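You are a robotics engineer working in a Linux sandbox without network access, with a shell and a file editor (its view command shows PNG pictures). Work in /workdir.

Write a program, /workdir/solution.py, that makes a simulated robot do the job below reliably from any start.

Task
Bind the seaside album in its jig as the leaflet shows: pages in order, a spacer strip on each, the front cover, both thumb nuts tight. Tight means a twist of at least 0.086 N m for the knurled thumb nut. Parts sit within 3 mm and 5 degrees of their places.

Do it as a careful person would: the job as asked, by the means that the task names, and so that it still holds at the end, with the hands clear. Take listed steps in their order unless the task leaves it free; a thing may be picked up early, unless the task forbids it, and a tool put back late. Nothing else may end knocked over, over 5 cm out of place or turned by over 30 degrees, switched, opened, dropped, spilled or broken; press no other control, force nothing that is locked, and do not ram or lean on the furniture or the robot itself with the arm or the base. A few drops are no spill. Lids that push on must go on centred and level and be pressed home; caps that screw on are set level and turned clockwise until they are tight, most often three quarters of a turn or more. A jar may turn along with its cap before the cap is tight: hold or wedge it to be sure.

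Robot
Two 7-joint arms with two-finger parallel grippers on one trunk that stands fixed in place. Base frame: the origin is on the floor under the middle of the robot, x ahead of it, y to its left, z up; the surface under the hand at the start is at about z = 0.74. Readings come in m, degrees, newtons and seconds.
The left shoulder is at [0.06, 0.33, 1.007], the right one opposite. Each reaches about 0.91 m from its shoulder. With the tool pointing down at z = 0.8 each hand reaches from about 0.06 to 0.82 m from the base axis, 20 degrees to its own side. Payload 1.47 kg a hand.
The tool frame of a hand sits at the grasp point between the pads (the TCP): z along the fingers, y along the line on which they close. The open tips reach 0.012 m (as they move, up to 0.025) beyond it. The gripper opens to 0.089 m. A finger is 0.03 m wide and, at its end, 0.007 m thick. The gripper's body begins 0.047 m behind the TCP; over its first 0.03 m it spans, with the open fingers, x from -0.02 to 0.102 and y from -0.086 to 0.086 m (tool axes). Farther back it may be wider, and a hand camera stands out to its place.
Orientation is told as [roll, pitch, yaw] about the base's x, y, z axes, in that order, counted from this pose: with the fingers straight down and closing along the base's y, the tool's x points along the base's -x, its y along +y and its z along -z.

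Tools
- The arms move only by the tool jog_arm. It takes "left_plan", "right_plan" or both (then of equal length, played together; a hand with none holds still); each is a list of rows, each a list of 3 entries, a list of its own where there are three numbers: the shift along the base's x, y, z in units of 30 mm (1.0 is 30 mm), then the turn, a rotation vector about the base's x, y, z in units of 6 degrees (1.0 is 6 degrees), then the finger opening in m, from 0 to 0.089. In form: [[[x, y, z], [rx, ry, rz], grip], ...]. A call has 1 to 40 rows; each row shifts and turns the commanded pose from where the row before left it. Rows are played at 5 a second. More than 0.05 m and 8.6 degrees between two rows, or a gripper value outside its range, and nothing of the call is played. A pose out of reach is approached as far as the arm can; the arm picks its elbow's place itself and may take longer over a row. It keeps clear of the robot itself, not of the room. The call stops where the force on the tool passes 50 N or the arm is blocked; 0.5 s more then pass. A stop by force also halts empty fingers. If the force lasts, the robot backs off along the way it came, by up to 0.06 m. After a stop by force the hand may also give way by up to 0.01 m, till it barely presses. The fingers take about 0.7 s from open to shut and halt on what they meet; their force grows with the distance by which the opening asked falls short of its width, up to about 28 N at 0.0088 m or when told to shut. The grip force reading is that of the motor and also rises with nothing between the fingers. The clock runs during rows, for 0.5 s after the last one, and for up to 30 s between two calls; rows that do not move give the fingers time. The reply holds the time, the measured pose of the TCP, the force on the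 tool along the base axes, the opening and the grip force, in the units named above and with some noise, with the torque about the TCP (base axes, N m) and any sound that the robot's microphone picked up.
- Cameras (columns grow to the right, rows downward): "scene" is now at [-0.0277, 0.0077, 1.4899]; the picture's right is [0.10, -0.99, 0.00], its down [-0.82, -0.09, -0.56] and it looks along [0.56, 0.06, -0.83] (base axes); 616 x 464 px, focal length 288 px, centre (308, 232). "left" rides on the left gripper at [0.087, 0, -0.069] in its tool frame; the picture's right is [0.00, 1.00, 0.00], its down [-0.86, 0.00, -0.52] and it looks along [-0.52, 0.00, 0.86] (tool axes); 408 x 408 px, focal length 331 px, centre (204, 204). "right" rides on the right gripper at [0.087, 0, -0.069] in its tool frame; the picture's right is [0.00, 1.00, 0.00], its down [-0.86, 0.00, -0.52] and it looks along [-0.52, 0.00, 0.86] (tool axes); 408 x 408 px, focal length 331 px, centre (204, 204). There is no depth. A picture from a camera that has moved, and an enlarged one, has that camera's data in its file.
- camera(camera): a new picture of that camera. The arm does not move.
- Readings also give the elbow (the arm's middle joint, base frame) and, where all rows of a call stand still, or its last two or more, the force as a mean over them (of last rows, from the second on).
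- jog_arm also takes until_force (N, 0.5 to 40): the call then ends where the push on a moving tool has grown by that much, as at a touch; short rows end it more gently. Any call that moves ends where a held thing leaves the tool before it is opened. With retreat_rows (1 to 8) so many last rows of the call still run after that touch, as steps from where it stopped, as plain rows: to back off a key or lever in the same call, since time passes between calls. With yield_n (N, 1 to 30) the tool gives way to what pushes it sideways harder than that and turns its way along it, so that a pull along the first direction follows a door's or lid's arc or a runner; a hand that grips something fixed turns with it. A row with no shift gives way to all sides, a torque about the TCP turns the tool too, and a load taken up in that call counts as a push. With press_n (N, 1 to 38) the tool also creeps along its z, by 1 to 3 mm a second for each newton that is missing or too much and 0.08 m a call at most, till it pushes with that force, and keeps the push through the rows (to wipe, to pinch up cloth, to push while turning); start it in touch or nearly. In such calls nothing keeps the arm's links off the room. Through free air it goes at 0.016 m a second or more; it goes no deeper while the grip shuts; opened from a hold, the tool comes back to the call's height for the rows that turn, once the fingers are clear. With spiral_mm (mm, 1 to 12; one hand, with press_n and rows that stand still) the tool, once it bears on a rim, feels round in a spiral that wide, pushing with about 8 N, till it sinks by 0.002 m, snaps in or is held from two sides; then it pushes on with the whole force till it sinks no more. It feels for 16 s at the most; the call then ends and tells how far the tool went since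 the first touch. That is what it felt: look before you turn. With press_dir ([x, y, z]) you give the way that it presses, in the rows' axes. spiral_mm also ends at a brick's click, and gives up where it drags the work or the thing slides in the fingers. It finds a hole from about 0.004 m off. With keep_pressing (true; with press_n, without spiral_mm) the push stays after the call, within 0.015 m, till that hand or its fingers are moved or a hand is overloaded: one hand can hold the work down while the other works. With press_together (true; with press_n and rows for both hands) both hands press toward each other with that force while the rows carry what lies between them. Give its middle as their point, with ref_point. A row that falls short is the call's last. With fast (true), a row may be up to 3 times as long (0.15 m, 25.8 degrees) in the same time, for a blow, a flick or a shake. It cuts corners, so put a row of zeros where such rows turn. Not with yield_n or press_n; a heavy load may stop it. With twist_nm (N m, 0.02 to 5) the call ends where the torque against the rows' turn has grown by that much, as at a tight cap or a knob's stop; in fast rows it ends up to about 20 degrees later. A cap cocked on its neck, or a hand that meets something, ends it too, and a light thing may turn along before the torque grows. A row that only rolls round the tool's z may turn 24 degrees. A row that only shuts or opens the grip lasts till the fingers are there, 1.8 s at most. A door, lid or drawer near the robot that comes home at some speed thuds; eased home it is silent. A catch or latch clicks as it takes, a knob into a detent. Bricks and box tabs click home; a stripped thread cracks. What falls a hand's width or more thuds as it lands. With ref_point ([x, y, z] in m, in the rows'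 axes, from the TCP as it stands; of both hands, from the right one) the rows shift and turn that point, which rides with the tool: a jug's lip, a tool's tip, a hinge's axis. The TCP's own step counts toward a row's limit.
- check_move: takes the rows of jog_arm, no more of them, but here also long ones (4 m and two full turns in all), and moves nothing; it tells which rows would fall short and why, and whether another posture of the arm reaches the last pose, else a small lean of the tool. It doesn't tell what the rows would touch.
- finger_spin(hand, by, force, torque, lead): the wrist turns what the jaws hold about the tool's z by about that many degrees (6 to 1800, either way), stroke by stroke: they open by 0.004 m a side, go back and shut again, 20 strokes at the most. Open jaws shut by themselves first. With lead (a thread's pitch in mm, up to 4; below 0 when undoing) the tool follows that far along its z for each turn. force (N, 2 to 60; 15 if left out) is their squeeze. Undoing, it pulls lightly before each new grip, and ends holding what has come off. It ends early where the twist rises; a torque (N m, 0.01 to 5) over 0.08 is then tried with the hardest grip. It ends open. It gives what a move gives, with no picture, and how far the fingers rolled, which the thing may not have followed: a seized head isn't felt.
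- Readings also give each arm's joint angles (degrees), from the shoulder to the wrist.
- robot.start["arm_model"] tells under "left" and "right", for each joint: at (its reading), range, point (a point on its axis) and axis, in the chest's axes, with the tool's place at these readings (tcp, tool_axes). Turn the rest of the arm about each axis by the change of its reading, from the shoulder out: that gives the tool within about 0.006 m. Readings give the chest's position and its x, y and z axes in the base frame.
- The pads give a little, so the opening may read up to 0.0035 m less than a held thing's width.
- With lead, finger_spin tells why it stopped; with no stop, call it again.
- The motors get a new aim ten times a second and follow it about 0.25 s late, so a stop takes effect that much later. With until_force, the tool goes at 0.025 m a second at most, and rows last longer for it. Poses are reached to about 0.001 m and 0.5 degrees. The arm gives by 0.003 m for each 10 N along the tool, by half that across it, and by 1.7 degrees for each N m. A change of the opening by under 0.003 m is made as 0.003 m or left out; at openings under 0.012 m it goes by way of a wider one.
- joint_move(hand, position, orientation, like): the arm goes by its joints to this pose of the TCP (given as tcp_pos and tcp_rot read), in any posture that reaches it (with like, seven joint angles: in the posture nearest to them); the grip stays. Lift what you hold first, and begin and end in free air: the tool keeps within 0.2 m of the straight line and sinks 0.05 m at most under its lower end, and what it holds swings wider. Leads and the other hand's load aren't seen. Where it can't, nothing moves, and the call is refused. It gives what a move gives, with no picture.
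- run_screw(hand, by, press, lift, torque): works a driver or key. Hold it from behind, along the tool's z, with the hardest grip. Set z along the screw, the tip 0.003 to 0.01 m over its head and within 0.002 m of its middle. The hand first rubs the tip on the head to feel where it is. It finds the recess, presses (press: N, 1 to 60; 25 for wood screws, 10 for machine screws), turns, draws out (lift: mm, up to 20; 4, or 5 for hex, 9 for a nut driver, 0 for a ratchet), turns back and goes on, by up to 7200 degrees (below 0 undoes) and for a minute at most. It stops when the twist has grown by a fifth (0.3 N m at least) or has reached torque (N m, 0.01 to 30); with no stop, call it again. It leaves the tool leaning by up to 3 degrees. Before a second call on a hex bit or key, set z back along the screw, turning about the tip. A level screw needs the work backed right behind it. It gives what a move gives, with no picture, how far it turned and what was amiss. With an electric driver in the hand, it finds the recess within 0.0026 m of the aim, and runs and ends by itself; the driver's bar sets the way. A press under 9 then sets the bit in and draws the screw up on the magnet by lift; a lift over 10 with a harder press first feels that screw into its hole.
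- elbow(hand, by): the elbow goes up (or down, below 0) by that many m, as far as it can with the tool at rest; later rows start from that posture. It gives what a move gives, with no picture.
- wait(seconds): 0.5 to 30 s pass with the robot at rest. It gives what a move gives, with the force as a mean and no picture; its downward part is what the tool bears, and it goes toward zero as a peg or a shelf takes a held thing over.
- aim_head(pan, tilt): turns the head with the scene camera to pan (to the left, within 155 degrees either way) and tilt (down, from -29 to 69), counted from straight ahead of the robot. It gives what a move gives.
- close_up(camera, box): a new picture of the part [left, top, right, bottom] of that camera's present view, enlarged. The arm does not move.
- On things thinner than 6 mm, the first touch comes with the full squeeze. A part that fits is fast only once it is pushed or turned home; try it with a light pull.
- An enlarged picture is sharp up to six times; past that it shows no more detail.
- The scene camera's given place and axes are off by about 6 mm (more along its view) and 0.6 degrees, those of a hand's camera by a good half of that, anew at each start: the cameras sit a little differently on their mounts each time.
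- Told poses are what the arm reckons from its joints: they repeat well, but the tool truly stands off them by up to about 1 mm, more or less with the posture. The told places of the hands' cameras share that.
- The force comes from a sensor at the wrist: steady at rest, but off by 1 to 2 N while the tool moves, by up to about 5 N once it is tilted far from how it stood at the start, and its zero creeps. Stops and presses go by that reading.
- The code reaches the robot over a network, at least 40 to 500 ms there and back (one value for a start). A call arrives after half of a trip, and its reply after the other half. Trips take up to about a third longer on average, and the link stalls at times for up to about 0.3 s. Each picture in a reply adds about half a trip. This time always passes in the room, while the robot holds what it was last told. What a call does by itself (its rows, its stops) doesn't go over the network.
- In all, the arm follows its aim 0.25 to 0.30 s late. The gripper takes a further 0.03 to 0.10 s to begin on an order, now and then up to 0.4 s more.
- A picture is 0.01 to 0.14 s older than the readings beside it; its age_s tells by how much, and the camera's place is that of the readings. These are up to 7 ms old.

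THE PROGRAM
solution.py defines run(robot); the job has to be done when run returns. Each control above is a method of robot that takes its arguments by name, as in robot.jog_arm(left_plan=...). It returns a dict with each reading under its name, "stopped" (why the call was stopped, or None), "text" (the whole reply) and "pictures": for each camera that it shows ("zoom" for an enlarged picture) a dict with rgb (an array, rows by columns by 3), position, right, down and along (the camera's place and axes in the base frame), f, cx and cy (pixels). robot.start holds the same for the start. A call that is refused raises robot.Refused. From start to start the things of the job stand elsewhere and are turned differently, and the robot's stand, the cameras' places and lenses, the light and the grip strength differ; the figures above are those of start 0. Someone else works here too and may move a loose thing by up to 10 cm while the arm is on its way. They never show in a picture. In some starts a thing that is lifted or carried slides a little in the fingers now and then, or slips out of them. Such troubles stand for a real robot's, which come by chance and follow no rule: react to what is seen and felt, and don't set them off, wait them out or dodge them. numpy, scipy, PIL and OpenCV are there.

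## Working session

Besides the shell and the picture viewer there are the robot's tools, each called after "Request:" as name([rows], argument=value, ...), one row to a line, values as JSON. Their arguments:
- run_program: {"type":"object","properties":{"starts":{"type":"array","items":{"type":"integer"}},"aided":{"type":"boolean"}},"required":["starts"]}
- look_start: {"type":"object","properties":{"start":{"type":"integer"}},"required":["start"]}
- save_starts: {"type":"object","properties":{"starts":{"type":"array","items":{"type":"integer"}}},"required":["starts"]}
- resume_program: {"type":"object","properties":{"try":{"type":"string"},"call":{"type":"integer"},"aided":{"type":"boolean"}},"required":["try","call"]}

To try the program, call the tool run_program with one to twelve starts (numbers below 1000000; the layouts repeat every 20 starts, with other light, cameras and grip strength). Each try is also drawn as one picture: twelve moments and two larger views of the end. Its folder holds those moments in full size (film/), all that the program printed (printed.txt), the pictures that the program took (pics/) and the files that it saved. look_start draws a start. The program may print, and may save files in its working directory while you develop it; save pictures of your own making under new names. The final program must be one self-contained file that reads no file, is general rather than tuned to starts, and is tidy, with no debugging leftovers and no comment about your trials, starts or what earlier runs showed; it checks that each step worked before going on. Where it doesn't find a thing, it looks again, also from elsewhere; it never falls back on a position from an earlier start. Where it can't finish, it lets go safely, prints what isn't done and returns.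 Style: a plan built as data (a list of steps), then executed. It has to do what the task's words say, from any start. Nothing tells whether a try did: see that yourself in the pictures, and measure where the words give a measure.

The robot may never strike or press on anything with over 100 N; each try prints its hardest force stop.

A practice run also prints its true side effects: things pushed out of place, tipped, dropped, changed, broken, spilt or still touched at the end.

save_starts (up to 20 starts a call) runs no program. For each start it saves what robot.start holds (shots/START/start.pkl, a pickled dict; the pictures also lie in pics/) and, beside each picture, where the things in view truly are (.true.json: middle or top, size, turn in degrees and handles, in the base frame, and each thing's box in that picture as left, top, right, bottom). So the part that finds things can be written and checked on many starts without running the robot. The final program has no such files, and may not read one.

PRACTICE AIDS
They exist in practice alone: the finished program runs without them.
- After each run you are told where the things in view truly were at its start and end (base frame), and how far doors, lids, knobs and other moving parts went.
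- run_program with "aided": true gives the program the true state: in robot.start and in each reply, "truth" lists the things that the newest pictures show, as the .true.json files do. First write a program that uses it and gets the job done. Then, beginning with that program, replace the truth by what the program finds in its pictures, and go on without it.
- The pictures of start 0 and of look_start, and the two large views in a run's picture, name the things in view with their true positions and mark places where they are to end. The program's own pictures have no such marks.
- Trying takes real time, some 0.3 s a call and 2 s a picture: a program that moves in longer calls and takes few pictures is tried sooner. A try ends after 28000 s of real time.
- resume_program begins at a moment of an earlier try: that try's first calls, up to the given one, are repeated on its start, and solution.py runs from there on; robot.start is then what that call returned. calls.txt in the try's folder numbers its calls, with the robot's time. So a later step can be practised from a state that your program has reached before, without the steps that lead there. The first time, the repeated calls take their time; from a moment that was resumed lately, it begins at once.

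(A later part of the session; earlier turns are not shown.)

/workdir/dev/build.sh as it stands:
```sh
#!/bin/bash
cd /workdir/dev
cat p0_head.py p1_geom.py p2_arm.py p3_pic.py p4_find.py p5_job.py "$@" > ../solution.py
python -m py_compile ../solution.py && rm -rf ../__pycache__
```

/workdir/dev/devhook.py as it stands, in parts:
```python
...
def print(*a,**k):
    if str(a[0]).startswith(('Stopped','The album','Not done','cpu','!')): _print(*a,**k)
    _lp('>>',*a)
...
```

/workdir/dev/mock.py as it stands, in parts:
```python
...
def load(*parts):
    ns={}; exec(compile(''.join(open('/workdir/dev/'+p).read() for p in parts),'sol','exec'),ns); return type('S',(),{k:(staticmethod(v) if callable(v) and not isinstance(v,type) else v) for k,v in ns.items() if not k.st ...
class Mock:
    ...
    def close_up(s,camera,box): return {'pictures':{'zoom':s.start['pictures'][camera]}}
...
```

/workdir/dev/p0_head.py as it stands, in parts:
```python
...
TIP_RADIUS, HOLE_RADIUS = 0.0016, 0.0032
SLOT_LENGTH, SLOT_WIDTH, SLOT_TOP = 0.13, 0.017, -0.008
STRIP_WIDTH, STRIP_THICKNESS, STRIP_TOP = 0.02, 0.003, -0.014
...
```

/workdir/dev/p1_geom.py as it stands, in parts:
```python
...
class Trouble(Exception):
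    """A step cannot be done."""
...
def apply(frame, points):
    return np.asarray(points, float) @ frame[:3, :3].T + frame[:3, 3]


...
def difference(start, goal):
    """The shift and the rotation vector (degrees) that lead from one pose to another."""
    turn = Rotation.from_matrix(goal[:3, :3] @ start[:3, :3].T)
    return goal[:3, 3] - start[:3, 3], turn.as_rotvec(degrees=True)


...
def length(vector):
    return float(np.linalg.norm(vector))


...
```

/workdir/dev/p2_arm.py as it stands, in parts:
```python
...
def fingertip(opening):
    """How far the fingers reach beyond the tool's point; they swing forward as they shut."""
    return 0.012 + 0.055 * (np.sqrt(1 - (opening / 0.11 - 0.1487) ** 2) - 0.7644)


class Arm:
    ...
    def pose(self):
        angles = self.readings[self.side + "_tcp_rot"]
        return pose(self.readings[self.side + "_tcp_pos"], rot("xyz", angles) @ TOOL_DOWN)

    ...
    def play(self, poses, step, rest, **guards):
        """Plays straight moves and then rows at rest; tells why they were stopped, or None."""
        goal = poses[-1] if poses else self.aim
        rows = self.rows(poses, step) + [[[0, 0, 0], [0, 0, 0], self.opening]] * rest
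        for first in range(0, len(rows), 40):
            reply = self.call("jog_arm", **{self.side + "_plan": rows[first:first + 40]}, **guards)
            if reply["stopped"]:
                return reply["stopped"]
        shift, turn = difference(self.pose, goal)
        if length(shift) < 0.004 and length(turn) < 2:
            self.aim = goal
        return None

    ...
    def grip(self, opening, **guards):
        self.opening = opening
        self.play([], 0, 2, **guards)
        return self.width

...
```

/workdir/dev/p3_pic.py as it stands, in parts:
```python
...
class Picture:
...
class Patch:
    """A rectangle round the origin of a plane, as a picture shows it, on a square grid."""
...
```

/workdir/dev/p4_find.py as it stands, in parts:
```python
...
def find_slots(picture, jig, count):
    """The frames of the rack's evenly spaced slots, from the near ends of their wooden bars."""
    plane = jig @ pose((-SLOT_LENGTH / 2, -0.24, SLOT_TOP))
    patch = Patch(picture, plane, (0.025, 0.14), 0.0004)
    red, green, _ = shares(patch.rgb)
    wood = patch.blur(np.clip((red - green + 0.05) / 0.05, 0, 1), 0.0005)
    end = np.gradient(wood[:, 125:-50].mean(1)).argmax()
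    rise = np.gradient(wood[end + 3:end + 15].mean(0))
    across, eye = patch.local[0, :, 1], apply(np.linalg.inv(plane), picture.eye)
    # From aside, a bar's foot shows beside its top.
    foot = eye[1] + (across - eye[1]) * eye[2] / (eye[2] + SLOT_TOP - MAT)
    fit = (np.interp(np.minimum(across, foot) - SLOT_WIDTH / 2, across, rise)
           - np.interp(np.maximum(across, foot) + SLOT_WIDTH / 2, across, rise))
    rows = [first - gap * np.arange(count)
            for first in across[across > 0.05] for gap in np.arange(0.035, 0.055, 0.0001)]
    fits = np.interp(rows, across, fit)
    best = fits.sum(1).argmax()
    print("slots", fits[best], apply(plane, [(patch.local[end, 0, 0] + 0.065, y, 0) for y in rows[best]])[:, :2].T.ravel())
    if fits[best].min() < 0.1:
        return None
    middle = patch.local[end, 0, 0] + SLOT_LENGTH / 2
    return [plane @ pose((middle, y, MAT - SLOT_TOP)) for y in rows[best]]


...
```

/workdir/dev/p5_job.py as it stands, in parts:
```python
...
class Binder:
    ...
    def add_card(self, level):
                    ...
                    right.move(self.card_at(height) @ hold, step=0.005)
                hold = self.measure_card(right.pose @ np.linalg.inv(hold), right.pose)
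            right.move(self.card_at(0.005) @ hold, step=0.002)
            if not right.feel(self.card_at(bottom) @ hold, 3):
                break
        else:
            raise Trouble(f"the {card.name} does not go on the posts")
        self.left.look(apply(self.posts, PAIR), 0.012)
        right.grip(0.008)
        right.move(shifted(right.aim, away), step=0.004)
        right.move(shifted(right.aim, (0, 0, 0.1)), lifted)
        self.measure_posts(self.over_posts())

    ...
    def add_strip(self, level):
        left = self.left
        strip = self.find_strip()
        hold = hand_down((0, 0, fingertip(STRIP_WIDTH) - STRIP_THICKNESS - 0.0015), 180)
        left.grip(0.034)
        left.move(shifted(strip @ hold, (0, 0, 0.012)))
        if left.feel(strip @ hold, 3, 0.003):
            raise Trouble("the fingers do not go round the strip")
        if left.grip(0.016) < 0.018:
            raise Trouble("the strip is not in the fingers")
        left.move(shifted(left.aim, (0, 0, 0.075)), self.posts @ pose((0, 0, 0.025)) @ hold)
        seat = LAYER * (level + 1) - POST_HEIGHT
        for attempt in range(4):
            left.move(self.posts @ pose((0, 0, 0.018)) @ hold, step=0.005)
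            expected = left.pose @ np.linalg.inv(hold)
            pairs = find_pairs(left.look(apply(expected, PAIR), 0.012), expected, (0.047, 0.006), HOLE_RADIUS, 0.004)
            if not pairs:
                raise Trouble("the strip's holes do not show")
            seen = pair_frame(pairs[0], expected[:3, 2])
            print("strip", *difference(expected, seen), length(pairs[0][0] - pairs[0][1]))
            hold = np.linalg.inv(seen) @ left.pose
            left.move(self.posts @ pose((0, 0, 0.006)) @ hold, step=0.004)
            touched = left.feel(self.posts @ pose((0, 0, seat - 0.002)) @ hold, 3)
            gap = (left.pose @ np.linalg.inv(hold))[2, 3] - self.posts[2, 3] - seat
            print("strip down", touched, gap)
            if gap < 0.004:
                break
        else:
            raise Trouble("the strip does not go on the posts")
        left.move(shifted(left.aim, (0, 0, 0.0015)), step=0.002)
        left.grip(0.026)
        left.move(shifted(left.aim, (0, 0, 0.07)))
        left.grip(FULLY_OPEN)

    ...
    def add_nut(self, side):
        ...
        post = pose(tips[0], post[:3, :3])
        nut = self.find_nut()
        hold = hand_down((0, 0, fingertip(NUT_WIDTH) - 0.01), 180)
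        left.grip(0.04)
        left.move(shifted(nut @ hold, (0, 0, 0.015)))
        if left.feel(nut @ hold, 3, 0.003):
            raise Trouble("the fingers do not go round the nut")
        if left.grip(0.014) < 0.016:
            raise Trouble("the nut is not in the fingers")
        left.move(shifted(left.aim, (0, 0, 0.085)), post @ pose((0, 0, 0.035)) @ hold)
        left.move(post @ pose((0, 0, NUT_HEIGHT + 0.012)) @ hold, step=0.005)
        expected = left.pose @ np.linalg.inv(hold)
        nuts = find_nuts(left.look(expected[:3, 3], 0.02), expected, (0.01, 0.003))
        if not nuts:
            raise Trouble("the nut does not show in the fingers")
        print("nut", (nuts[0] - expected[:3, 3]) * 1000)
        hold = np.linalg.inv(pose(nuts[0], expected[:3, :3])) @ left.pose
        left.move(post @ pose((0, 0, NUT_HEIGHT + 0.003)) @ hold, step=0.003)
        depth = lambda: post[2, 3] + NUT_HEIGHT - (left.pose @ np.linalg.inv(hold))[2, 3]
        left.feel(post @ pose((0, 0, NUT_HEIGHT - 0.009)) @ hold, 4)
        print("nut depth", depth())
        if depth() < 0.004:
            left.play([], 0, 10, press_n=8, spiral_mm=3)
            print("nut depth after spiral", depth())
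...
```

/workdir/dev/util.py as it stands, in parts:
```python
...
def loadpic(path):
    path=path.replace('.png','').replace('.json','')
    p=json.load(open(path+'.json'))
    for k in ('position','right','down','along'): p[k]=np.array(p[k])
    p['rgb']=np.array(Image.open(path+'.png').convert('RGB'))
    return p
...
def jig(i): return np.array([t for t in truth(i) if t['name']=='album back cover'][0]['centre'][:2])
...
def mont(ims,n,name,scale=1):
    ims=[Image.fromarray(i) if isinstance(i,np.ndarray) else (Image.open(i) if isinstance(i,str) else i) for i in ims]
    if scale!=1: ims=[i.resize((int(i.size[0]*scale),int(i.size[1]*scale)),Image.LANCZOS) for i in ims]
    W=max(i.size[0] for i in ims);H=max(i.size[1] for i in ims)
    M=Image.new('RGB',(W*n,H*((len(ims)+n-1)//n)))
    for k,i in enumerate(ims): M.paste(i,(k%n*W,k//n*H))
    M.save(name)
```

```bash
cd /workdir/runs; cat > ../dev/lg.sh <<'EOF'
#!/bin/bash
# lg.sh dir from to
awk -v a=$2 -v b=$3 '{ if ($1+0>0) n=$1+0; if (n>=a && n<=b) print }' /workdir/runs/$1/log.txt | sed -E 's/ q=\[[^]]*\]//; s/, /,/g; s/stopped in row/row/; s/the commanded pose is now the measured one//' | cut -c1-${4:-230}
EOF
chmod +x ../dev/lg.sh; ../dev/lg.sh 013_start1000 27 60; echo; ../dev/lg.sh 013_start1010 27 75 | grep -v "^[0-9]* \(close\|camera\)" | sed -n '1,3p;8,10p;28,60p'
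```

```text
27 joint l t=42.1 p=[0.3475,-0.1491,0.9649] r=[-0.1,31.2,179.9] F=[0.8,0.0,-0.2] T=[0.01,0.08,0.0] w=0.0876 g=0.0 dq=3   
28 close_up left [63,57,352,346]
>> slots [0.4789 0.3946 0.2836 0.3821 0.2648] [ 0.4519  0.4518  0.4517  0.4516  0.4516 -0.0545 -0.0986 -0.1427 -0.1868 -0.2309]
>> cards [164.1084  20.8038  40.2031 264.8296 230.258 ] [0.3538 0.6015 0.3607 0.323  0.476 ] [1 2 0 3 4]
>> == page 1
29 joint l t=45.0 p=[0.4344,-0.037,1.2119] r=[84.3,62.9,-170.3] F=[0.8,0.0,0.2] T=[0.02,0.0,-0.12] w=0.0876 g=0.0 dq=1   
30 joint l t=47.8 p=[0.4516,0.2106,0.874] r=[-0.1,35.3,90.0] F=[0.3,0.1,0.0] T=[-0.03,0.04,-0.03] w=0.0876 g=0.2 dq=1   
31 close_up left [120,70,297,247]
>> posts [0.1955 0.0737 0.3026 0.0626]
32 joint r t=55.1 p=[0.6187,-0.1834,1.315] r=[-161.3,69.0,34.6] F=[2.2,0.8,0.8] T=[0.02,-0.03,0.01] w=0.0887 g=0.1 dq=174   
33 joint r t=60.1 p=[0.3685,-0.143,0.9466] r=[0.2,-24.1,0.1] F=[-0.4,-0.2,-0.1] T=[0.04,-0.06,0.03] w=0.0887 g=0.2 dq=5   
34 jog_a r t=61.8 p=[0.3679,-0.1423,0.9464] r=[0.2,-24.1,-0.3] F=[-0.1,-0.3,-0.2] T=[0.04,-0.02,0.03] w=0.0177 g=0.1   
35 jog_a r t=63.4 p=[0.3677,-0.1422,0.8465] r=[-0.2,-24.1,-0.4] F=[-0.4,-0.4,-0.2] T=[0.06,-0.07,0.05] w=0.0177 g=0.1   
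36 jog_a r t=65.8 p=[0.3833,-0.1423,0.8097] r=[-0.2,-24.1,-0.3] F=[-0.5,-0.5,-0.1] T=[0.06,-0.07,0.04] w=0.0177 g=0.0 {'until_force': 4}  
37 jog_a r t=67.0 p=[0.3832,-0.1423,0.8097] r=[-0.2,-24.1,-0.3] F=[-0.7,-0.3,-0.1] T=[0.07,-0.07,0.06] w=0.0021 g=24.1   
>> whale page grip force [-0.7 -0.3 -0.1]
38 jog_a r t=69.2 p=[0.3838,-0.1426,0.8399] r=[-0.2,-24.1,-0.3] F=[-0.3,-0.3,-0.7] T=[0.04,-0.04,0.02] w=0.0021 g=24.4 {'until_force': 15}  
39 jog_a r t=74.4 p=[0.3824,0.0967,0.8361] r=[77.7,-5.1,-23.5] F=[1.5,1.0,0.7] T=[-0.16,0.13,0.17] w=0.0021 g=24.3   
40 close_up left [96,36,328,268]
>> card [ 0.0007 -0.0003 -0.0006] [0.     0.002  0.0087] to posts [-0.0008 -0.0002  0.0144] [-13.2966   0.3138   0.0655]
41 jog_a r t=75.8 p=[0.3822,0.0967,0.8292] r=[77.7,-5.1,-23.5] F=[1.7,1.2,0.5] T=[-0.14,0.12,0.18] w=0.0021 g=24.1   
42 close_up left [100,44,321,265]
>> card [-0.0001  0.0002 -0.0002] [-0.     -0.0005 -0.002 ] to posts [-0.0011 -0.      0.0073] [-13.2966   0.3135   0.0634]
43 jog_a r t=77.3 p=[0.3823,0.0967,0.826] r=[77.7,-5.1,-23.5] F=[1.6,0.9,0.6] T=[-0.15,0.13,0.18] w=0.0021 g=23.6   
44 jog_a r t=80.9 p=[0.3821,0.0965,0.8138] r=[77.7,-5.1,-23.5] F=[1.5,0.8,0.7] T=[-0.15,0.13,0.17] w=0.0021 g=24.2 {'until_force': 3}  
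45 close_up left [118,68,299,249]
46 jog_a r t=82.1 p=[0.3821,0.0964,0.8137] r=[77.7,-5.1,-23.5] F=[1.4,0.9,0.6] T=[-0.16,0.11,0.17] w=0.008 g=0.2   
47 jog_a r t=85.1 p=[0.3426,0.0964,0.8137] r=[77.7,-5.1,-23.5] F=[1.7,0.9,0.7] T=[-0.13,0.08,0.2] w=0.008 g=0.1   
48 jog_a r t=88.7 p=[0.3832,-0.1424,0.991] r=[-0.4,-23.7,0.0] F=[0.0,-0.3,-0.2] T=[0.05,-0.02,0.02] w=0.008 g=0.0   
49 jog_a l t=92.7 p=[0.417,0.1374,0.8701] r=[0.1,0.0,179.8] F=[0.6,0.3,-0.3] T=[-0.05,0.11,0.0] w=0.0876 g=0.1   
50 close_up left [78,26,294,242]
>> posts [-0.7533 -0.152  -0.9137 -0.1712]
>> == spacer strip 1
51 jog_a l t=94.9 p=[0.4334,0.3006,0.9105] r=[0.1,31.0,179.5] F=[0.4,0.1,0.1] T=[-0.03,0.06,-0.01] w=0.0876 g=0.0   
52 camera left 
53 jog_a l t=96.9 p=[0.4709,0.2201,0.8442] r=[0.1,-0.2,179.9] F=[0.6,0.3,0.0] T=[-0.06,0.09,-0.01] w=0.0876 g=0.1   
54 close_up left [119,99,295,275]
55 jog_a l t=98.5 p=[0.4708,0.2202,0.8443] r=[0.1,-0.1,179.9] F=[0.5,0.3,0.0] T=[-0.07,0.08,-0.01] w=0.034 g=0.3   
56 jog_a l t=99.7 p=[0.4706,0.2211,0.7959] r=[0.1,-0.2,179.9] F=[0.7,0.0,0.1] T=[-0.02,0.11,-0.01] w=0.034 g=0.0   
57 jog_a l t=101.5 p=[0.4708,0.221,0.7846] r=[0.1,-0.1,179.9] F=[0.5,0.3,-0.1] T=[-0.05,0.08,-0.01] w=0.034 g=0.1 {'until_force': 3}  
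58 jog_a l t=102.9 p=[0.4708,0.221,0.7847] r=[0.1,-0.1,179.9] F=[0.6,0.2,0.0] T=[-0.05,0.1,-0.01] w=0.0199 g=18.9   
59 jog_a l t=104.8 p=[0.4511,0.1463,0.8556] r=[0.0,-0.2,179.9] F=[0.7,0.1,-0.3] T=[-0.03,0.11,0.0] w=0.0152 g=0.1  STOP row 7 (left hand): the held thing left the tool;  
>> Stopped at spacer strip 1: the left arm was stopped: row 7 (left hand): the held thing left the tool; .
>> Not done: spacer strip 1,page 2,spacer strip 2,page 3,spacer strip 3,page 4,spacer strip 4,the front cover,the far nut,the near nut,clearing the hands
>> cpu 3.0

27 joint l t=42.0 p=[0.5489,-0.1987,0.9648] r=[0.0,31.5,-179.8] F=[0.2,-0.3,0.2] T=[0.04,0.04,0.01] w=0.0875 g=0.0 dq=0   
>> slots [0.4987 0.3774 0.2824 0.4096 0.3457] [ 0.6527  0.6528  0.6529  0.653   0.6531 -0.104  -0.1481 -0.1922 -0.2363 -0.2804]
>> cards [173.3649  22.2586  44.2097 255.075  228.5549] [0.3872 0.5434 0.2858 0.3451 0.5151] [1 2 0 3 4]
32 joint r t=51.5 p=[0.5683,-0.1923,0.947] r=[-0.1,-23.8,0.1] F=[0.3,-0.1,0.5] T=[0.01,0.06,0.0] w=0.0889 g=0.1 dq=2   
33 jog_a r t=53.1 p=[0.5693,-0.1922,0.9472] r=[-0.1,-23.8,0.1] F=[-0.1,-0.3,0.7] T=[0.05,0.01,0.01] w=0.0175 g=0.0   
34 jog_a r t=54.7 p=[0.5697,-0.1928,0.8471] r=[-0.1,-24.1,0.1] F=[0.2,-0.1,-0.1] T=[0.01,0.01,0.01] w=0.0175 g=0.2   
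52 jog_a l t=86.9 p=[0.6705,0.1719,0.845] r=[-0.1,0.0,179.9] F=[-0.4,0.0,0.0] T=[0.01,-0.06,-0.01] w=0.0875 g=0.0   
54 jog_a l t=88.5 p=[0.6702,0.172,0.8451] r=[-0.1,0.0,179.9] F=[-0.5,-0.1,-0.1] T=[0.03,-0.07,-0.01] w=0.0336 g=0.1   
55 jog_a l t=89.7 p=[0.6702,0.1722,0.7977] r=[-0.1,0.0,179.9] F=[-0.2,-0.8,-0.1] T=[0.14,-0.02,-0.01] w=0.0336 g=0.0   
56 jog_a l t=91.5 p=[0.6697,0.1722,0.786] r=[-0.1,0.0,179.9] F=[-0.1,-0.6,0.3] T=[0.1,-0.01,-0.01] w=0.0336 g=0.1 {'until_force': 3}  
57 jog_a l t=92.7 p=[0.6698,0.1722,0.7863] r=[-0.1,0.0,179.9] F=[-0.3,-0.7,0.3] T=[0.12,-0.05,-0.01] w=0.0199 g=18.3   
58 jog_a l t=94.7 p=[0.6492,0.0977,0.8571] r=[-0.1,0.0,179.9] F=[-0.4,-0.7,-0.1] T=[0.11,-0.04,-0.01] w=0.0199 g=17.4   
59 jog_a l t=95.9 p=[0.649,0.0978,0.8501] r=[-0.1,0.0,179.9] F=[-0.3,-0.5,0.3] T=[0.08,-0.04,-0.01] w=0.0199 g=17.9   
>> strip [0.0025 0.001  0.    ] [-0.     -0.0003  0.1904] 0.06901992620791336
61 jog_a l t=97.7 p=[0.6466,0.097,0.8377] r=[-0.1,0.0,179.9] F=[0.1,-0.1,0.4] T=[0.02,0.02,0.0] w=0.0199 g=17.7   
62 jog_a l t=99.6 p=[0.6469,0.0967,0.8352] r=[-0.1,0.0,179.9] F=[-0.1,-0.7,0.4] T=[0.11,-0.02,-0.01] w=0.0199 g=17.9 {'until_force': 3} STOP row 7 (left hand): touch 
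>> strip down True 0.031120525918214657
63 jog_a l t=101.0 p=[0.6486,0.0967,0.8495] r=[-0.1,0.0,179.9] F=[-0.2,-0.4,0.1] T=[0.07,-0.03,-0.01] w=0.0199 g=18.0   
>> strip [ 0.0003 -0.0001 -0.    ] [-0.     -0.      0.0064] 0.0687343993808562
65 jog_a l t=102.8 p=[0.6479,0.0962,0.8366] r=[-0.1,0.0,179.9] F=[-0.2,-0.4,0.1] T=[0.08,-0.03,0.0] w=0.0199 g=18.4   
66 jog_a l t=105.7 p=[0.6486,0.0962,0.827] r=[-0.1,0.0,179.9] F=[0.1,-0.2,0.9] T=[0.04,-0.02,0.0] w=0.0199 g=18.4 {'until_force': 3} STOP row 12 (left hand): touch 
>> strip down True 0.022920310960910493
67 jog_a l t=107.5 p=[0.6472,0.0963,0.8489] r=[-0.1,0.0,179.9] F=[0.0,-0.5,0.2] T=[0.07,0.0,-0.01] w=0.0199 g=17.7   
>> strip [-0.0003  0.      0.    ] [ 0.      0.0001 -0.0425] 0.06896859665175999
69 jog_a l t=109.3 p=[0.6476,0.0963,0.837] r=[-0.1,0.0,179.9] F=[0.2,-0.2,0.1] T=[0.04,0.03,0.0] w=0.0199 g=17.4   
70 jog_a l t=111.6 p=[0.6482,0.0965,0.831] r=[-0.1,0.1,179.9] F=[1.3,-0.1,-0.4] T=[0.03,-0.07,0.0] w=0.0199 g=17.7 {'until_force': 3} STOP row 9 (left hand): touch 
>> strip down True 0.026924710372839254
71 jog_a l t=113.2 p=[0.6475,0.0955,0.8493] r=[0.0,-0.5,-179.6] F=[-0.2,-0.2,0.1] T=[0.04,-0.02,-0.01] w=0.0199 g=17.5   
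>> strip [ 0.  0. -0.] [0.0001 0.     0.0087] 0.06888120191431156
73 jog_a l t=115.0 p=[0.6475,0.0955,0.8377] r=[-0.1,-0.5,-179.6] F=[-0.3,-0.4,0.1] T=[0.07,-0.03,-0.01] w=0.0199 g=17.7   
74 jog_a l t=117.0 p=[0.6481,0.0957,0.8324] r=[-0.1,-0.5,-179.6] F=[0.6,-0.1,-0.2] T=[0.05,-0.04,0.0] w=0.0199 g=18.3 {'until_force': 3} STOP row 7 (left hand): touch 
>> strip down True 0.02829953773562408
>> Stopped at spacer strip 1: the strip does not go on the posts.
>> Not done: spacer strip 1,page 2,spacer strip 2,page 3,spacer strip 3,page 4,spacer strip 4,the front cover,the far nut,the near nut,clearing the hands
>> cpu 3.5
```

```bash
cd /workdir/dev; python - <<'EOF'
s=open('p2_arm.py').read()
s=s.replace('''        shift, turn = difference(self.pose, goal)
        if length(shift) < 0.004 and length(turn) < 2:
            self.aim = goal
''','''        # Very small turns are not played at once, so the turn asked for is kept as the aim.
        if length(difference(self.pose, goal)[1]) < 2:
            self.aim = pose(self.pose[:3, 3], goal[:3, :3])
''')
open('p2_arm.py','w').write(s)
s=open('p5_job.py').read()
s=s.replace("fingertip(STRIP_WIDTH) - STRIP_THICKNESS - 0.0015","fingertip(STRIP_WIDTH) - STRIP_THICKNESS - 0.004")
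s=s.replace('''            raise Trouble("the strip is not in the fingers")
''','''            raise Trouble("the strip is not in the fingers")
        hold = np.linalg.inv(strip) @ left.pose
''')
s=s.replace('''            raise Trouble("the nut is not in the fingers")
''','''            raise Trouble("the nut is not in the fingers")
        hold = np.linalg.inv(nut) @ left.pose
''')
s=s.replace("if gap < 0.004:","if gap < 0.007:")
open('p5_job.py','w').write(s)
EOF
./build.sh devhook.py
```

```text
(no output)
```

Request:
run_program(starts=[1000,1010,1001])

```text
start 1000: the program ran to its end; ended at 222 s after 125 calls; force stops 0; side effects: album page octopus is still touched; picture: runs/014_start1000/film.png
truly, at the start (base frame, m): whale album page middle [0.45, -0.14, 0.825], turned 90.0 degrees; spacer strip middle [0.47, 0.22, 0.762], turned -90.0 degrees; seahorse album page middle [0.45, -0.052, 0.825], turned 90.0 degrees; spacer strip middle [0.47, 0.272, 0.762], turned -90.0 degrees; octopus album page middle [0.45, -0.184, 0.825], turned 90.0 degrees; spacer strip middle [0.47, 0.324, 0.762], turned -90.0 degrees; compass album page middle [0.45, -0.096, 0.825], turned 90.0 degrees; spacer strip middle [0.47, 0.376, 0.762], turned -90.0 degrees; album front cover middle [0.45, -0.231, 0.828], turned -3.0 degrees; knurled thumb nut middle [0.345, 0.24, 0.755], turned 90.0 degrees; knurled thumb nut middle [0.345, 0.32, 0.755], turned 90.0 degrees; album back cover middle [0.45, 0.08, 0.792], turned -90.0 degrees; album project board middle [0.43, 0.08, 0.76], turned -90.0 degrees; album leaflet middle [0.711, 0.062, 0.873], turned -92.0 degrees
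truly, at the end (base frame, m): whale album page middle [0.441, 0.088, 0.784], turned -84.0 degrees; spacer strip middle [0.434, 0.153, 0.787], turned -83.0 degrees; seahorse album page middle [0.44, 0.087, 0.789], turned -84.0 degrees; spacer strip middle [0.434, 0.152, 0.792], turned -83.0 degrees; octopus album page middle [0.457, -0.188, 1.003], turned -32.0 degrees; spacer strip middle [0.47, 0.324, 0.762], turned -90.0 degrees; compass album page middle [0.45, -0.096, 0.825], turned 90.0 degrees; spacer strip middle [0.47, 0.376, 0.762], turned -90.0 degrees; album front cover middle [0.45, -0.231, 0.828], turned -2.0 degrees; knurled thumb nut middle [0.345, 0.24, 0.755], turned 90.0 degrees; knurled thumb nut middle [0.345, 0.32, 0.755], turned 90.0 degrees; album back cover middle [0.442, 0.087, 0.796], turned -83.0 degrees; album project board middle [0.43, 0.08, 0.76], turned -90.0 degrees; album leaflet middle [0.711, 0.062, 0.873], turned -92.0 degrees
Stopped at page 3: the posts' tips do not show.
Not done: page 3, spacer strip 3, page 4, spacer strip 4, the front cover, the far nut, the near nut, clearing the hands
cpu 5.1

start 1010: the program ran to its end; ended at 209 s after 123 calls; force stops 0; side effects: album page octopus is still touched; picture: runs/014_start1010/film.png
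truly, at the start (base frame, m): whale album page middle [0.65, -0.19, 0.825], turned 90.0 degrees; spacer strip middle [0.67, 0.17, 0.762], turned -90.0 degrees; seahorse album page middle [0.65, -0.102, 0.825], turned 90.0 degrees; spacer strip middle [0.67, 0.222, 0.762], turned -90.0 degrees; octopus album page middle [0.65, -0.234, 0.825], turned 90.0 degrees; spacer strip middle [0.67, 0.274, 0.762], turned -90.0 degrees; compass album page middle [0.65, -0.146, 0.825], turned 90.0 degrees; spacer strip middle [0.67, 0.326, 0.762], turned -90.0 degrees; album front cover middle [0.65, -0.279, 0.828], turned 90.0 degrees; knurled thumb nut middle [0.563, 0.184, 0.755], turned -48.0 degrees; knurled thumb nut middle [0.545, 0.27, 0.755], turned 90.0 degrees; album back cover middle [0.65, 0.03, 0.792], turned -90.0 degrees; album project board middle [0.63, 0.03, 0.76], turned -90.0 degrees
truly, at the end (base frame, m): whale album page middle [0.639, 0.039, 0.785], turned -81.0 degrees; spacer strip middle [0.629, 0.103, 0.786], turned -81.0 degrees; seahorse album page middle [0.638, 0.038, 0.79], turned -82.0 degrees; spacer strip middle [0.63, 0.104, 0.791], turned -82.0 degrees; octopus album page middle [0.657, -0.238, 1.0], turned -12.0 degrees; spacer strip middle [0.67, 0.274, 0.762], turned -90.0 degrees; compass album page middle [0.65, -0.145, 0.825], turned 90.0 degrees; spacer strip middle [0.67, 0.326, 0.762], turned -90.0 degrees; album front cover middle [0.65, -0.279, 0.828], turned 90.0 degrees; knurled thumb nut middle [0.563, 0.184, 0.755], turned -48.0 degrees; knurled thumb nut middle [0.545, 0.27, 0.755], turned 90.0 degrees; album back cover middle [0.64, 0.039, 0.797], turned -81.0 degrees; album project board middle [0.63, 0.03, 0.76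], turned -90.0 degrees; album leaflet middle [0.911, 0.02, 0.873], turned -90.0 degrees
Stopped at page 3: the posts' tips do not show.
Not done: page 3, spacer strip 3, page 4, spacer strip 4, the front cover, the far nut, the near nut, clearing the hands
cpu 5.3

start 1001: the program ran to its end; ended at 698 s after 254 calls; force stops 0; side effects: none; picture: runs/014_start1001/film.png
truly, at the start (base frame, m): whale album page middle [0.4, -0.24, 0.825], turned 90.0 degrees; spacer strip middle [0.42, 0.12, 0.762], turned -90.0 degrees; seahorse album page middle [0.4, -0.152, 0.825], turned 90.0 degrees; spacer strip middle [0.42, 0.172, 0.762], turned -90.0 degrees; octopus album page middle [0.4, -0.284, 0.825], turned 90.0 degrees; spacer strip middle [0.42, 0.224, 0.762], turned -90.0 degrees; compass album page middle [0.4, -0.196, 0.825], turned 90.0 degrees; spacer strip middle [0.42, 0.276, 0.762], turned -90.0 degrees; album front cover middle [0.4, -0.331, 0.828], turned -3.0 degrees; album back cover middle [0.4, -0.02, 0.792], turned -90.0 degrees; album leaflet middle [0.655, -0.036, 0.873], turned -89.0 degrees; album project board middle [0.38, -0.02, 0.76], turned -90.0 degrees
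truly, at the end (base frame, m): seahorse album page middle [0.399, -0.02, 0.785], turned -91.0 degrees; spacer strip middle [0.4, 0.046, 0.796], turned -90.0 degrees; album front cover middle [0.399, -0.02, 0.799], turned -90.0 degrees; knurled thumb nut middle [0.435, 0.046, 0.807], turned 96.0 degrees; knurled thumb nut middle [0.365, 0.046, 0.807], turned 88.0 degrees; cotton cloth middle [0.548, 0.519, 0.759], its own corners [[0.62, 0.631, 0.755], [0.523, 0.595, 0.741], [0.414, 0.587, 0.741], [0.594, 0.413, 0.741]], 31% lying open; album back cover middle [0.4, -0.02, 0.792], turned -90.0 degrees; album project board middle [0.38, -0.02, 0.76], turned -90.0 degrees
The album is bound.
cpu 10.3
```

```bash
cd /workdir/runs; ../dev/lg.sh 014_start1000 106 126 200| grep -v "^[0-9]* \(camera\)"; echo;  ../dev/lg.sh 014_start1010 108 124 200| grep -v "^[0-9]* \(close\|camera\)"; echo; grep '>>' 014_start1001/log.txt | cut -c1-150 | tail -32
```

```text
106 jog_a l t=187.8 p=[0.4509,0.2106,0.8739] r=[-0.4,35.2,89.9] F=[0.7,0.1,-0.3] T=[-0.05,0.09,-0.07] w=0.0876 g=0.2   
107 close_up left [120,69,297,246]
>> posts [-0.2392  0.2995 -0.3152  0.1704]
108 jog_a r t=189.8 p=[0.3682,-0.1868,0.9467] r=[0.5,-24.0,0.3] F=[-0.1,-0.3,-0.1] T=[0.05,-0.01,0.04] w=0.008 g=0.0   
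109 jog_a r t=191.0 p=[0.3682,-0.1868,0.9467] r=[0.5,-24.0,0.3] F=[-0.2,-0.3,-0.2] T=[0.04,-0.03,0.04] w=0.0181 g=0.0   
110 jog_a r t=192.6 p=[0.3687,-0.1876,0.8469] r=[0.4,-24.1,0.3] F=[-0.1,-0.6,-0.2] T=[0.08,-0.03,0.06] w=0.0181 g=0.1   
111 jog_a r t=195.2 p=[0.385,-0.1871,0.8097] r=[0.4,-24.1,0.3] F=[-0.4,-0.3,-0.1] T=[0.04,-0.07,0.04] w=0.0181 g=0.0 {'until_force': 4}  
112 jog_a r t=196.7 p=[0.3847,-0.1874,0.8096] r=[0.4,-24.0,0.3] F=[-0.3,-0.3,0.0] T=[0.02,0.0,0.01] w=0.0021 g=23.8   
>> octopus page grip force [-0.3 -0.3  0. ]
113 jog_a r t=198.9 p=[0.3847,-0.1878,0.8403] r=[0.5,-24.0,0.3] F=[-0.2,-0.5,-0.4] T=[0.06,-0.02,0.05] w=0.0021 g=24.1 {'until_force': 15}  
114 jog_a r t=204.3 p=[0.3836,0.0963,0.8357] r=[78.6,-5.5,-23.4] F=[1.4,0.9,0.2] T=[-0.1,0.09,0.16] w=0.0021 g=24.2   
115 close_up left [91,35,325,269]
>> card [-0.0011 -0.0008 -0.0006] [-0.0011  0.0303  0.1351] to posts [-0.0004 -0.0006  0.0152] [-12.6343  -0.4304   0.145 ]
116 jog_a r t=205.7 p=[0.3841,0.097,0.8294] r=[78.6,-5.5,-23.4] F=[1.6,0.8,0.5] T=[-0.13,0.12,0.2] w=0.0021 g=24.0   
117 close_up left [97,43,321,267]
>> card [ 0.0001  0.     -0.0001] [ 0.0006 -0.0156 -0.0696] to posts [0.0002 0.0001 0.0088] [-12.634   -0.4382   0.074 ]
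118 jog_a r t=207.1 p=[0.3838,0.0972,0.8264] r=[78.6,-5.5,-23.4] F=[1.1,0.8,0.7] T=[-0.16,0.12,0.14] w=0.0021 g=24.2   
119 jog_a r t=210.7 p=[0.3843,0.0972,0.8141] r=[78.6,-5.5,-23.4] F=[1.5,1.1,0.4] T=[-0.12,0.11,0.16] w=0.0021 g=24.4 {'until_force': 3}  
120 close_up left [118,68,299,249]
121 jog_a r t=211.9 p=[0.3842,0.0971,0.814] r=[78.6,-5.4,-23.4] F=[1.3,1.0,0.3] T=[-0.11,0.1,0.15] w=0.0021 g=9.4   
122 jog_a r t=214.9 p=[0.3463,0.0989,0.8166] r=[79.2,-5.6,-23.6] F=[4.3,2.1,3.4] T=[-0.02,-0.08,0.11] w=0.0055 g=11.4   
123 jog_a r t=218.5 p=[0.3826,-0.1887,0.9883] r=[0.5,-23.9,0.3] F=[-0.3,-0.3,-0.6] T=[0.04,-0.02,0.03] w=0.0021 g=9.9   
124 jog_a l t=221.8 p=[0.4154,0.1361,0.8699] r=[0.0,0.2,-179.8] F=[0.7,0.0,-0.4] T=[-0.01,0.11,0.0] w=0.0876 g=0.0   
125 close_up left [75,25,292,242]
>> Stopped at page 3: the posts' tips do not show.
>> Not done: page 3,spacer strip 3,page 4,spacer strip 4,the front cover,the far nut,the near nut,clearing the hands
>> cpu 5.1

108 jog_a r t=180.1 p=[0.5699,-0.2357,0.8473] r=[0.0,-23.8,-0.4] F=[0.6,-0.5,0.1] T=[0.08,0.07,0.02] w=0.0178 g=0.2   
109 jog_a r t=182.7 p=[0.5857,-0.2362,0.8101] r=[0.0,-23.8,-0.3] F=[0.2,0.1,0.4] T=[-0.02,0.04,-0.01] w=0.0178 g=0.0 {'until_force': 4}  
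110 jog_a r t=184.1 p=[0.5857,-0.2352,0.8101] r=[0.2,-23.7,0.1] F=[0.4,2.4,0.3] T=[0.06,0.06,0.24] w=0.0046 g=25.0   
>> octopus page grip force [0.4 2.4 0.3]
111 jog_a r t=186.3 p=[0.5858,-0.236,0.8402] r=[0.0,-23.7,-0.4] F=[0.4,0.0,-0.2] T=[0.0,0.08,-0.01] w=0.0046 g=24.6 {'until_force': 15}  
112 jog_a r t=191.8 p=[0.5839,0.0474,0.8364] r=[77.9,-5.2,-23.7] F=[0.7,0.4,-0.9] T=[0.07,0.0,0.05] w=0.0046 g=25.5   
>> card [-0.0013 -0.0007 -0.0016] [-0.0015 -0.1093 -0.4677] to posts [-0.0003 -0.0006  0.0136] [-13.154    0.1356  -0.3835]
114 jog_a r t=193.2 p=[0.5839,0.0471,0.8309] r=[77.9,-5.2,-23.2] F=[1.2,0.3,-0.8] T=[0.05,0.03,0.13] w=0.0046 g=25.4   
>> card [-0.0001  0.0004 -0.0002] [-0.0001 -0.0167 -0.0715] to posts [-0.0008  0.      0.0079] [-13.1545   0.0698   0.0413]
116 jog_a r t=194.6 p=[0.5849,0.0473,0.8284] r=[77.9,-5.2,-23.2] F=[1.0,0.2,-1.0] T=[0.09,0.02,0.11] w=0.0046 g=25.1   
117 jog_a r t=198.2 p=[0.5851,0.0473,0.8141] r=[77.9,-5.2,-23.2] F=[1.1,0.7,-0.5] T=[0.01,0.05,0.11] w=0.0046 g=25.3 {'until_force': 3}  
119 jog_a r t=199.4 p=[0.585,0.0473,0.8139] r=[77.9,-5.1,-23.2] F=[0.8,0.7,0.0] T=[-0.01,0.06,0.11] w=0.0021 g=8.8   
120 jog_a r t=202.2 p=[0.5472,0.0488,0.8171] r=[78.7,-5.6,-23.4] F=[4.2,0.7,2.9] T=[0.21,-0.21,0.12] w=0.0066 g=12.6   
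121 jog_a r t=205.8 p=[0.5841,-0.238,0.9871] r=[0.1,-23.7,-0.4] F=[0.3,-0.4,-0.4] T=[0.05,0.07,0.02] w=0.0021 g=8.4   
122 jog_a l t=208.9 p=[0.6156,0.0873,0.8709] r=[-0.4,0.0,-179.9] F=[-0.1,-0.5,0.0] T=[0.06,-0.03,-0.01] w=0.0878 g=0.1   
>> Stopped at page 3: the posts' tips do not show.
>> Not done: page 3,spacer strip 3,page 4,spacer strip 4,the front cover,the far nut,the near nut,clearing the hands
>> cpu 5.3

>> card [ 0.     -0.0002  0.0001] [ 0.     -0.0062 -0.0273] to posts [-0.0002 -0.0006  0.0072] [-12.8801   0.0038   0.1389]
>> posts [-0.0546 -0.1248 -0.1243 -0.037 ]
>> == spacer strip 4
>> strip [ 0.0001  0.0011 -0.    ] [0.0009 0.0013 0.2548] 0.06982627280242334
>> strip down True 0.003798152206385564
>> == the front cover
>> posts [0.2899 0.2412 0.1791 0.1879]
>> front cover grip force [ 0.  -1.7  0.1]
>> card [-0.0021  0.0036 -0.0011] [-0.0149  0.7184  3.0459] to posts [-0.0035  0.0038  0.0154] [-13.2758   0.1478   3.6366]
>> card [-0.0002  0.0001 -0.0008] [-0.0006  0.0324  0.1386] to posts [-0.0006  0.0006  0.0071] [-13.1738  -0.181    0.5507]
>> posts [-0.2491  0.0664 -0.3277  0.0714]
>> == the far nut
>> post [ 0.2801 -0.0759  0.    ]
>> nut [-0.0409  0.7578  0.0025]
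>> nut depth 0.00419924657946491
>> spin None 0.006908190682165749 [ 0.5  0.2 -0.1]
>> spin None 0.009496360164708784 [ 0.6  0.2 -0.3]
>> spin the twist at the wrist rose to the torque asked for 0.009499162208166934 [ 0.4  0.3 -0.1]
>> twist stopped in row 2 (left hand): the torque grew by the amount asked; the commanded pose is now the measured one [-0.08  0.08 -0.11]
>> twist [-0.04  0.06 -0.07]
>> == the near nut
>> post [ 1.0202 -0.2814  0.    ]
>> nut [0.9033 0.9624 0.0002]
>> nut depth 0.004700058551619701
>> spin None 0.007104037373797389 [ 0.6  0.3 -0.5]
>> spin None 0.00920005855161976 [ 0.3  0.4 -0.7]
>> spin the twist at the wrist rose to the torque asked for 0.00898974792218088 [ 0.2  0.3 -0.6]
>> twist stopped in row 2 (left hand): the torque grew by the amount asked; the commanded pose is now the measured one [-0.1   0.02 -0.12]
>> twist [-0.06  0.01 -0.09]
>> == clearing the hands
>> The album is bound.
>> cpu 10.3
```

View /workdir/runs/014_start1000/film.png

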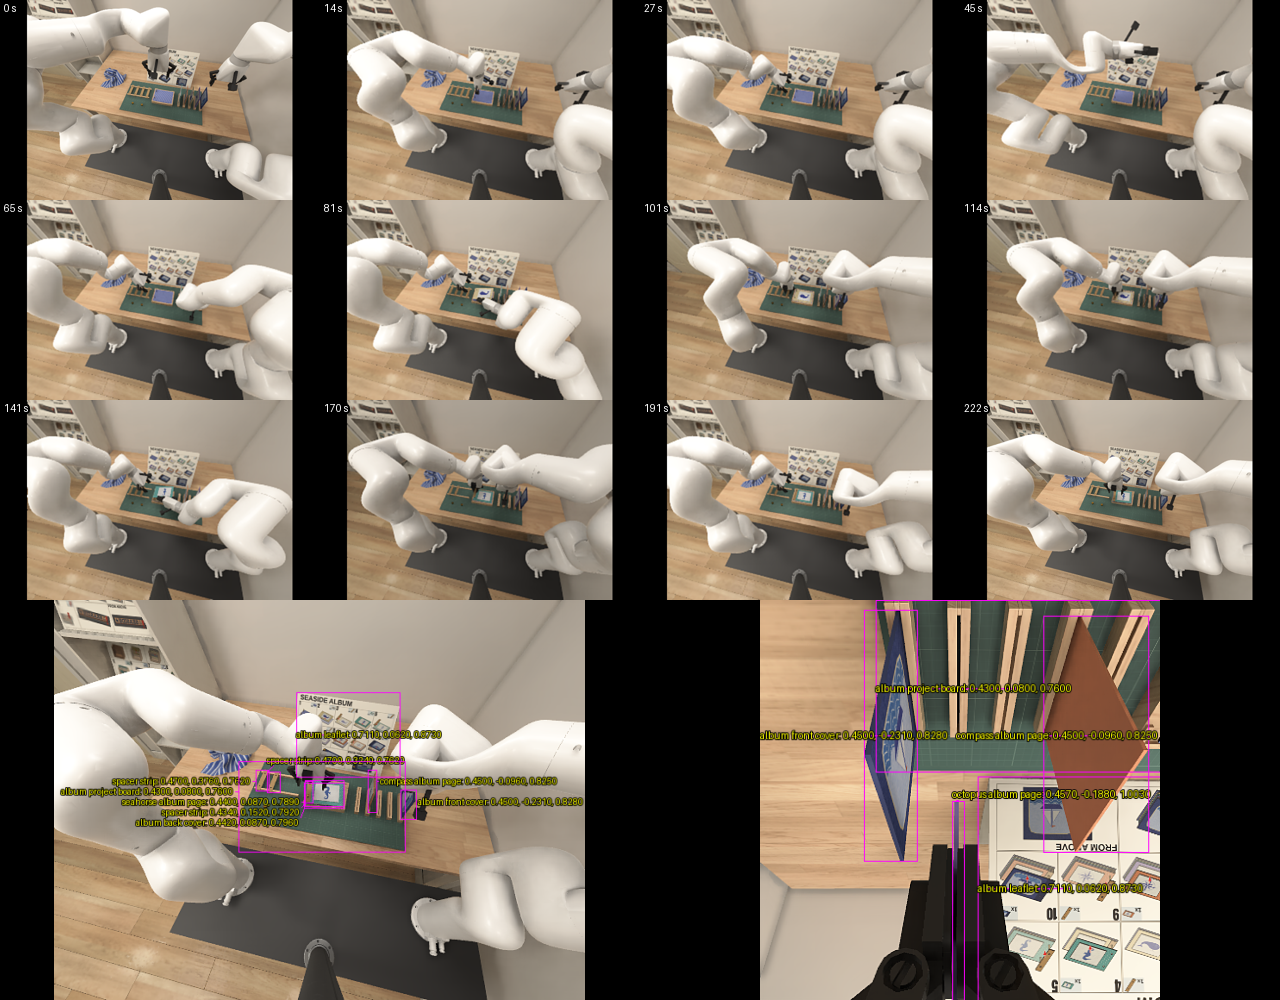

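```bash
cd /workdir/dev; grep -h "calibration\|slots\|>> face" ../runs/014_start10{00,10,01}/log.txt | cut -c1-200; cat > v6.py <<'EOF'
from util import *
import mock,sys,glob,re
S,ns=mock.load('p0_head.py','p1_geom.py','p3_pic.py','p4_find.py')
from scipy.spatial.transform import Rotation
np.set_printoptions(precision=4,suppress=True,linewidth=200)
def cal(d):
    t=open(d+'/log.txt').read(); v=np.array(re.search(r'calibration \d \[([^\]]*)\]',t).group(1).split(),float)
    return S.pose(v[:3]/1000,Rotation.from_rotvec(v[3:6],degrees=True).as_matrix()),t
if __name__=='__main__':
  ims=[]
  for s in (1000,1010,1001):
    d=f'/workdir/runs/014_start{s}'; C,t=cal(d); n=int(re.search(r'(\d+) close_up[^\n]*\n>> slots',t).group(1))
    p=S.Picture(loadpic(f'{d}/p{n:03d}'),C); J=jig(s%20)
    pt=S.Patch(p,S.pose((J[0]-.065,J[1]-.23,.77)),(.02,.11),.00015)
    im=pt.rgb.astype(np.uint8).copy(); im[im.shape[0]//2,::4]=(255,0,0)
    for k in range(5): im[::4,int((-.134-.044*k+.34)/.00015)]=(255,0,0)
    ims.append(im)
  mont(ims,1,'/workdir/view/a.png')
EOF
python v6.py
```

```text
>> face 0.7781534705314622 0.7792634279815251
>> calibration 5 [-2.0511  1.0006  1.2174  0.028  -0.0089 -0.2277  2.2219  0.67    0.3064] 0.19164582258060242
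>> slots [0.4647 0.411  0.2571 0.398  0.2941] [ 0.4518  0.4519  0.452   0.4521  0.4522 -0.0551 -0.0991 -0.1431 -0.1871 -0.2311]
>> face 0.7784534705314622 0.773849495712186
>> calibration 5 [ 1.1583 -0.8095 -4.2137  0.0573 -0.1715  0.2279 -0.625  -0.8697 -0.1861] 0.28236736181354305
>> slots [0.4843 0.4295 0.3442 0.4097 0.271 ] [ 0.6539  0.6537  0.6535  0.6533  0.653  -0.1038 -0.1479 -0.192  -0.2361 -0.2802]
>> face 0.7780534705314622 0.7743674847253774
>> calibration 5 [ 1.9318 -2.1438 -3.3374 -0.0747 -0.0484  0.0856 -1.8406 -1.7278 -0.0786] 0.20274942077126712
>> slots [0.4666 0.3821 0.2836 0.3855 0.2777] [ 0.4016  0.4016  0.4015  0.4015  0.4014 -0.1546 -0.1986 -0.2426 -0.2866 -0.3306]
```

View /workdir/view/a.png

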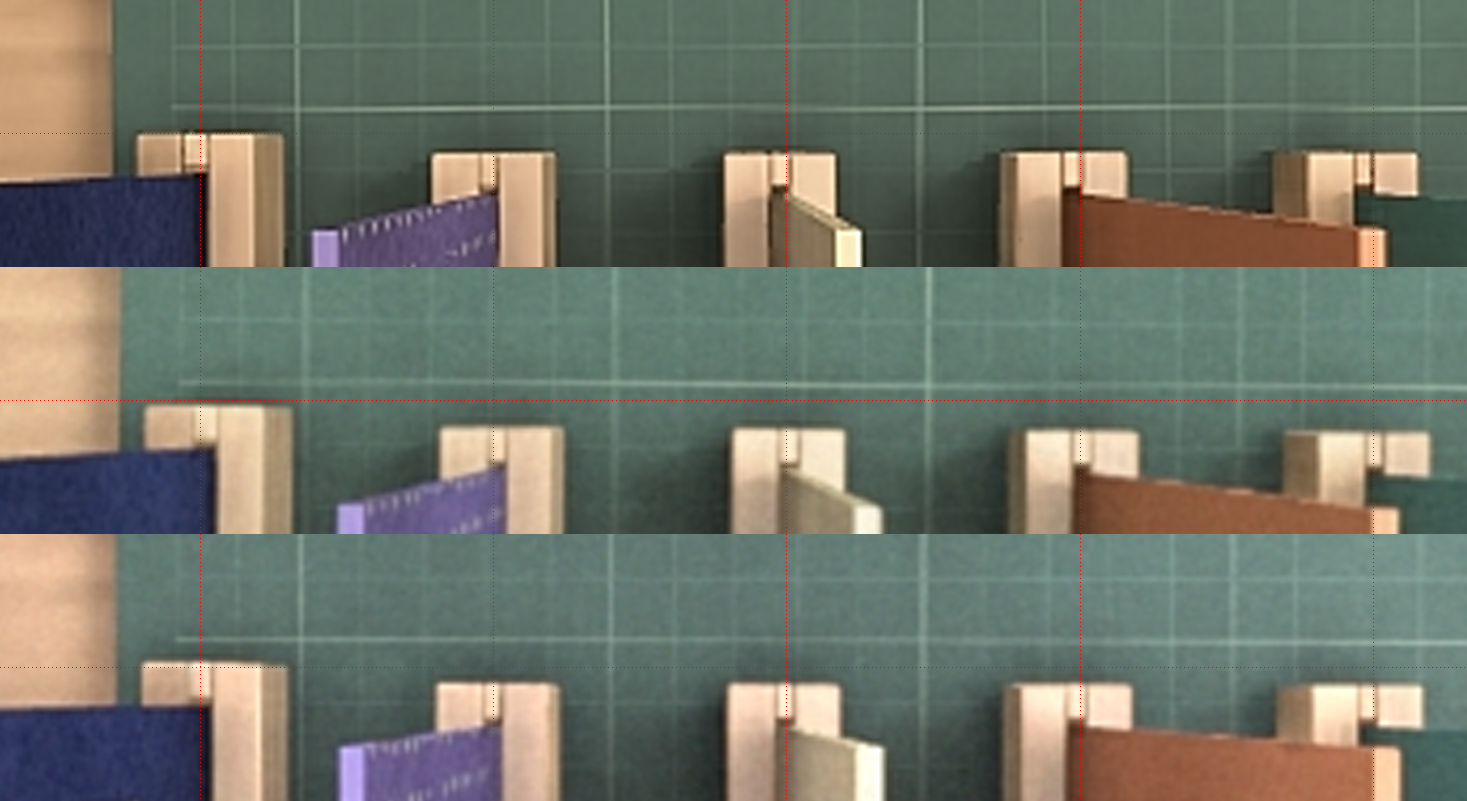

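```bash
cd /workdir/dev; sed -i 's/SLOT_LENGTH, SLOT_WIDTH, SLOT_TOP = 0.13,/SLOT_LENGTH, SLOT_WIDTH, SLOT_TOP = 0.124,/' p0_head.py; sed -i 's/patch.local\[end, 0, 0\] + 0.065/patch.local[end, 0, 0] + 0.062/' p4_find.py; python - <<'EOF'
s=open('p5_job.py').read()
s=s.replace("        right.grip(0.008)\n",'''        if right.grip(0.015) < 0.012:
            raise Trouble("the fingers do not open")
''')
s=s.replace('''        print("nut", (nuts[0] - expected[:3, 3]) * 1000)''','''        print("nut", (nuts[0] - expected[:3, 3]) * 1000, apply(np.linalg.inv(left.pose), nuts[0]) * 1000)''')
s=s.replace("length(pairs[0][0] - pairs[0][1]))","length(pairs[0][0] - pairs[0][1]), apply(np.linalg.inv(left.pose), seen[:3, 3]) * 1000)")
open('p5_job.py','w').write(s)
EOF
./build.sh devhook.py
```

```text
(no output)
```

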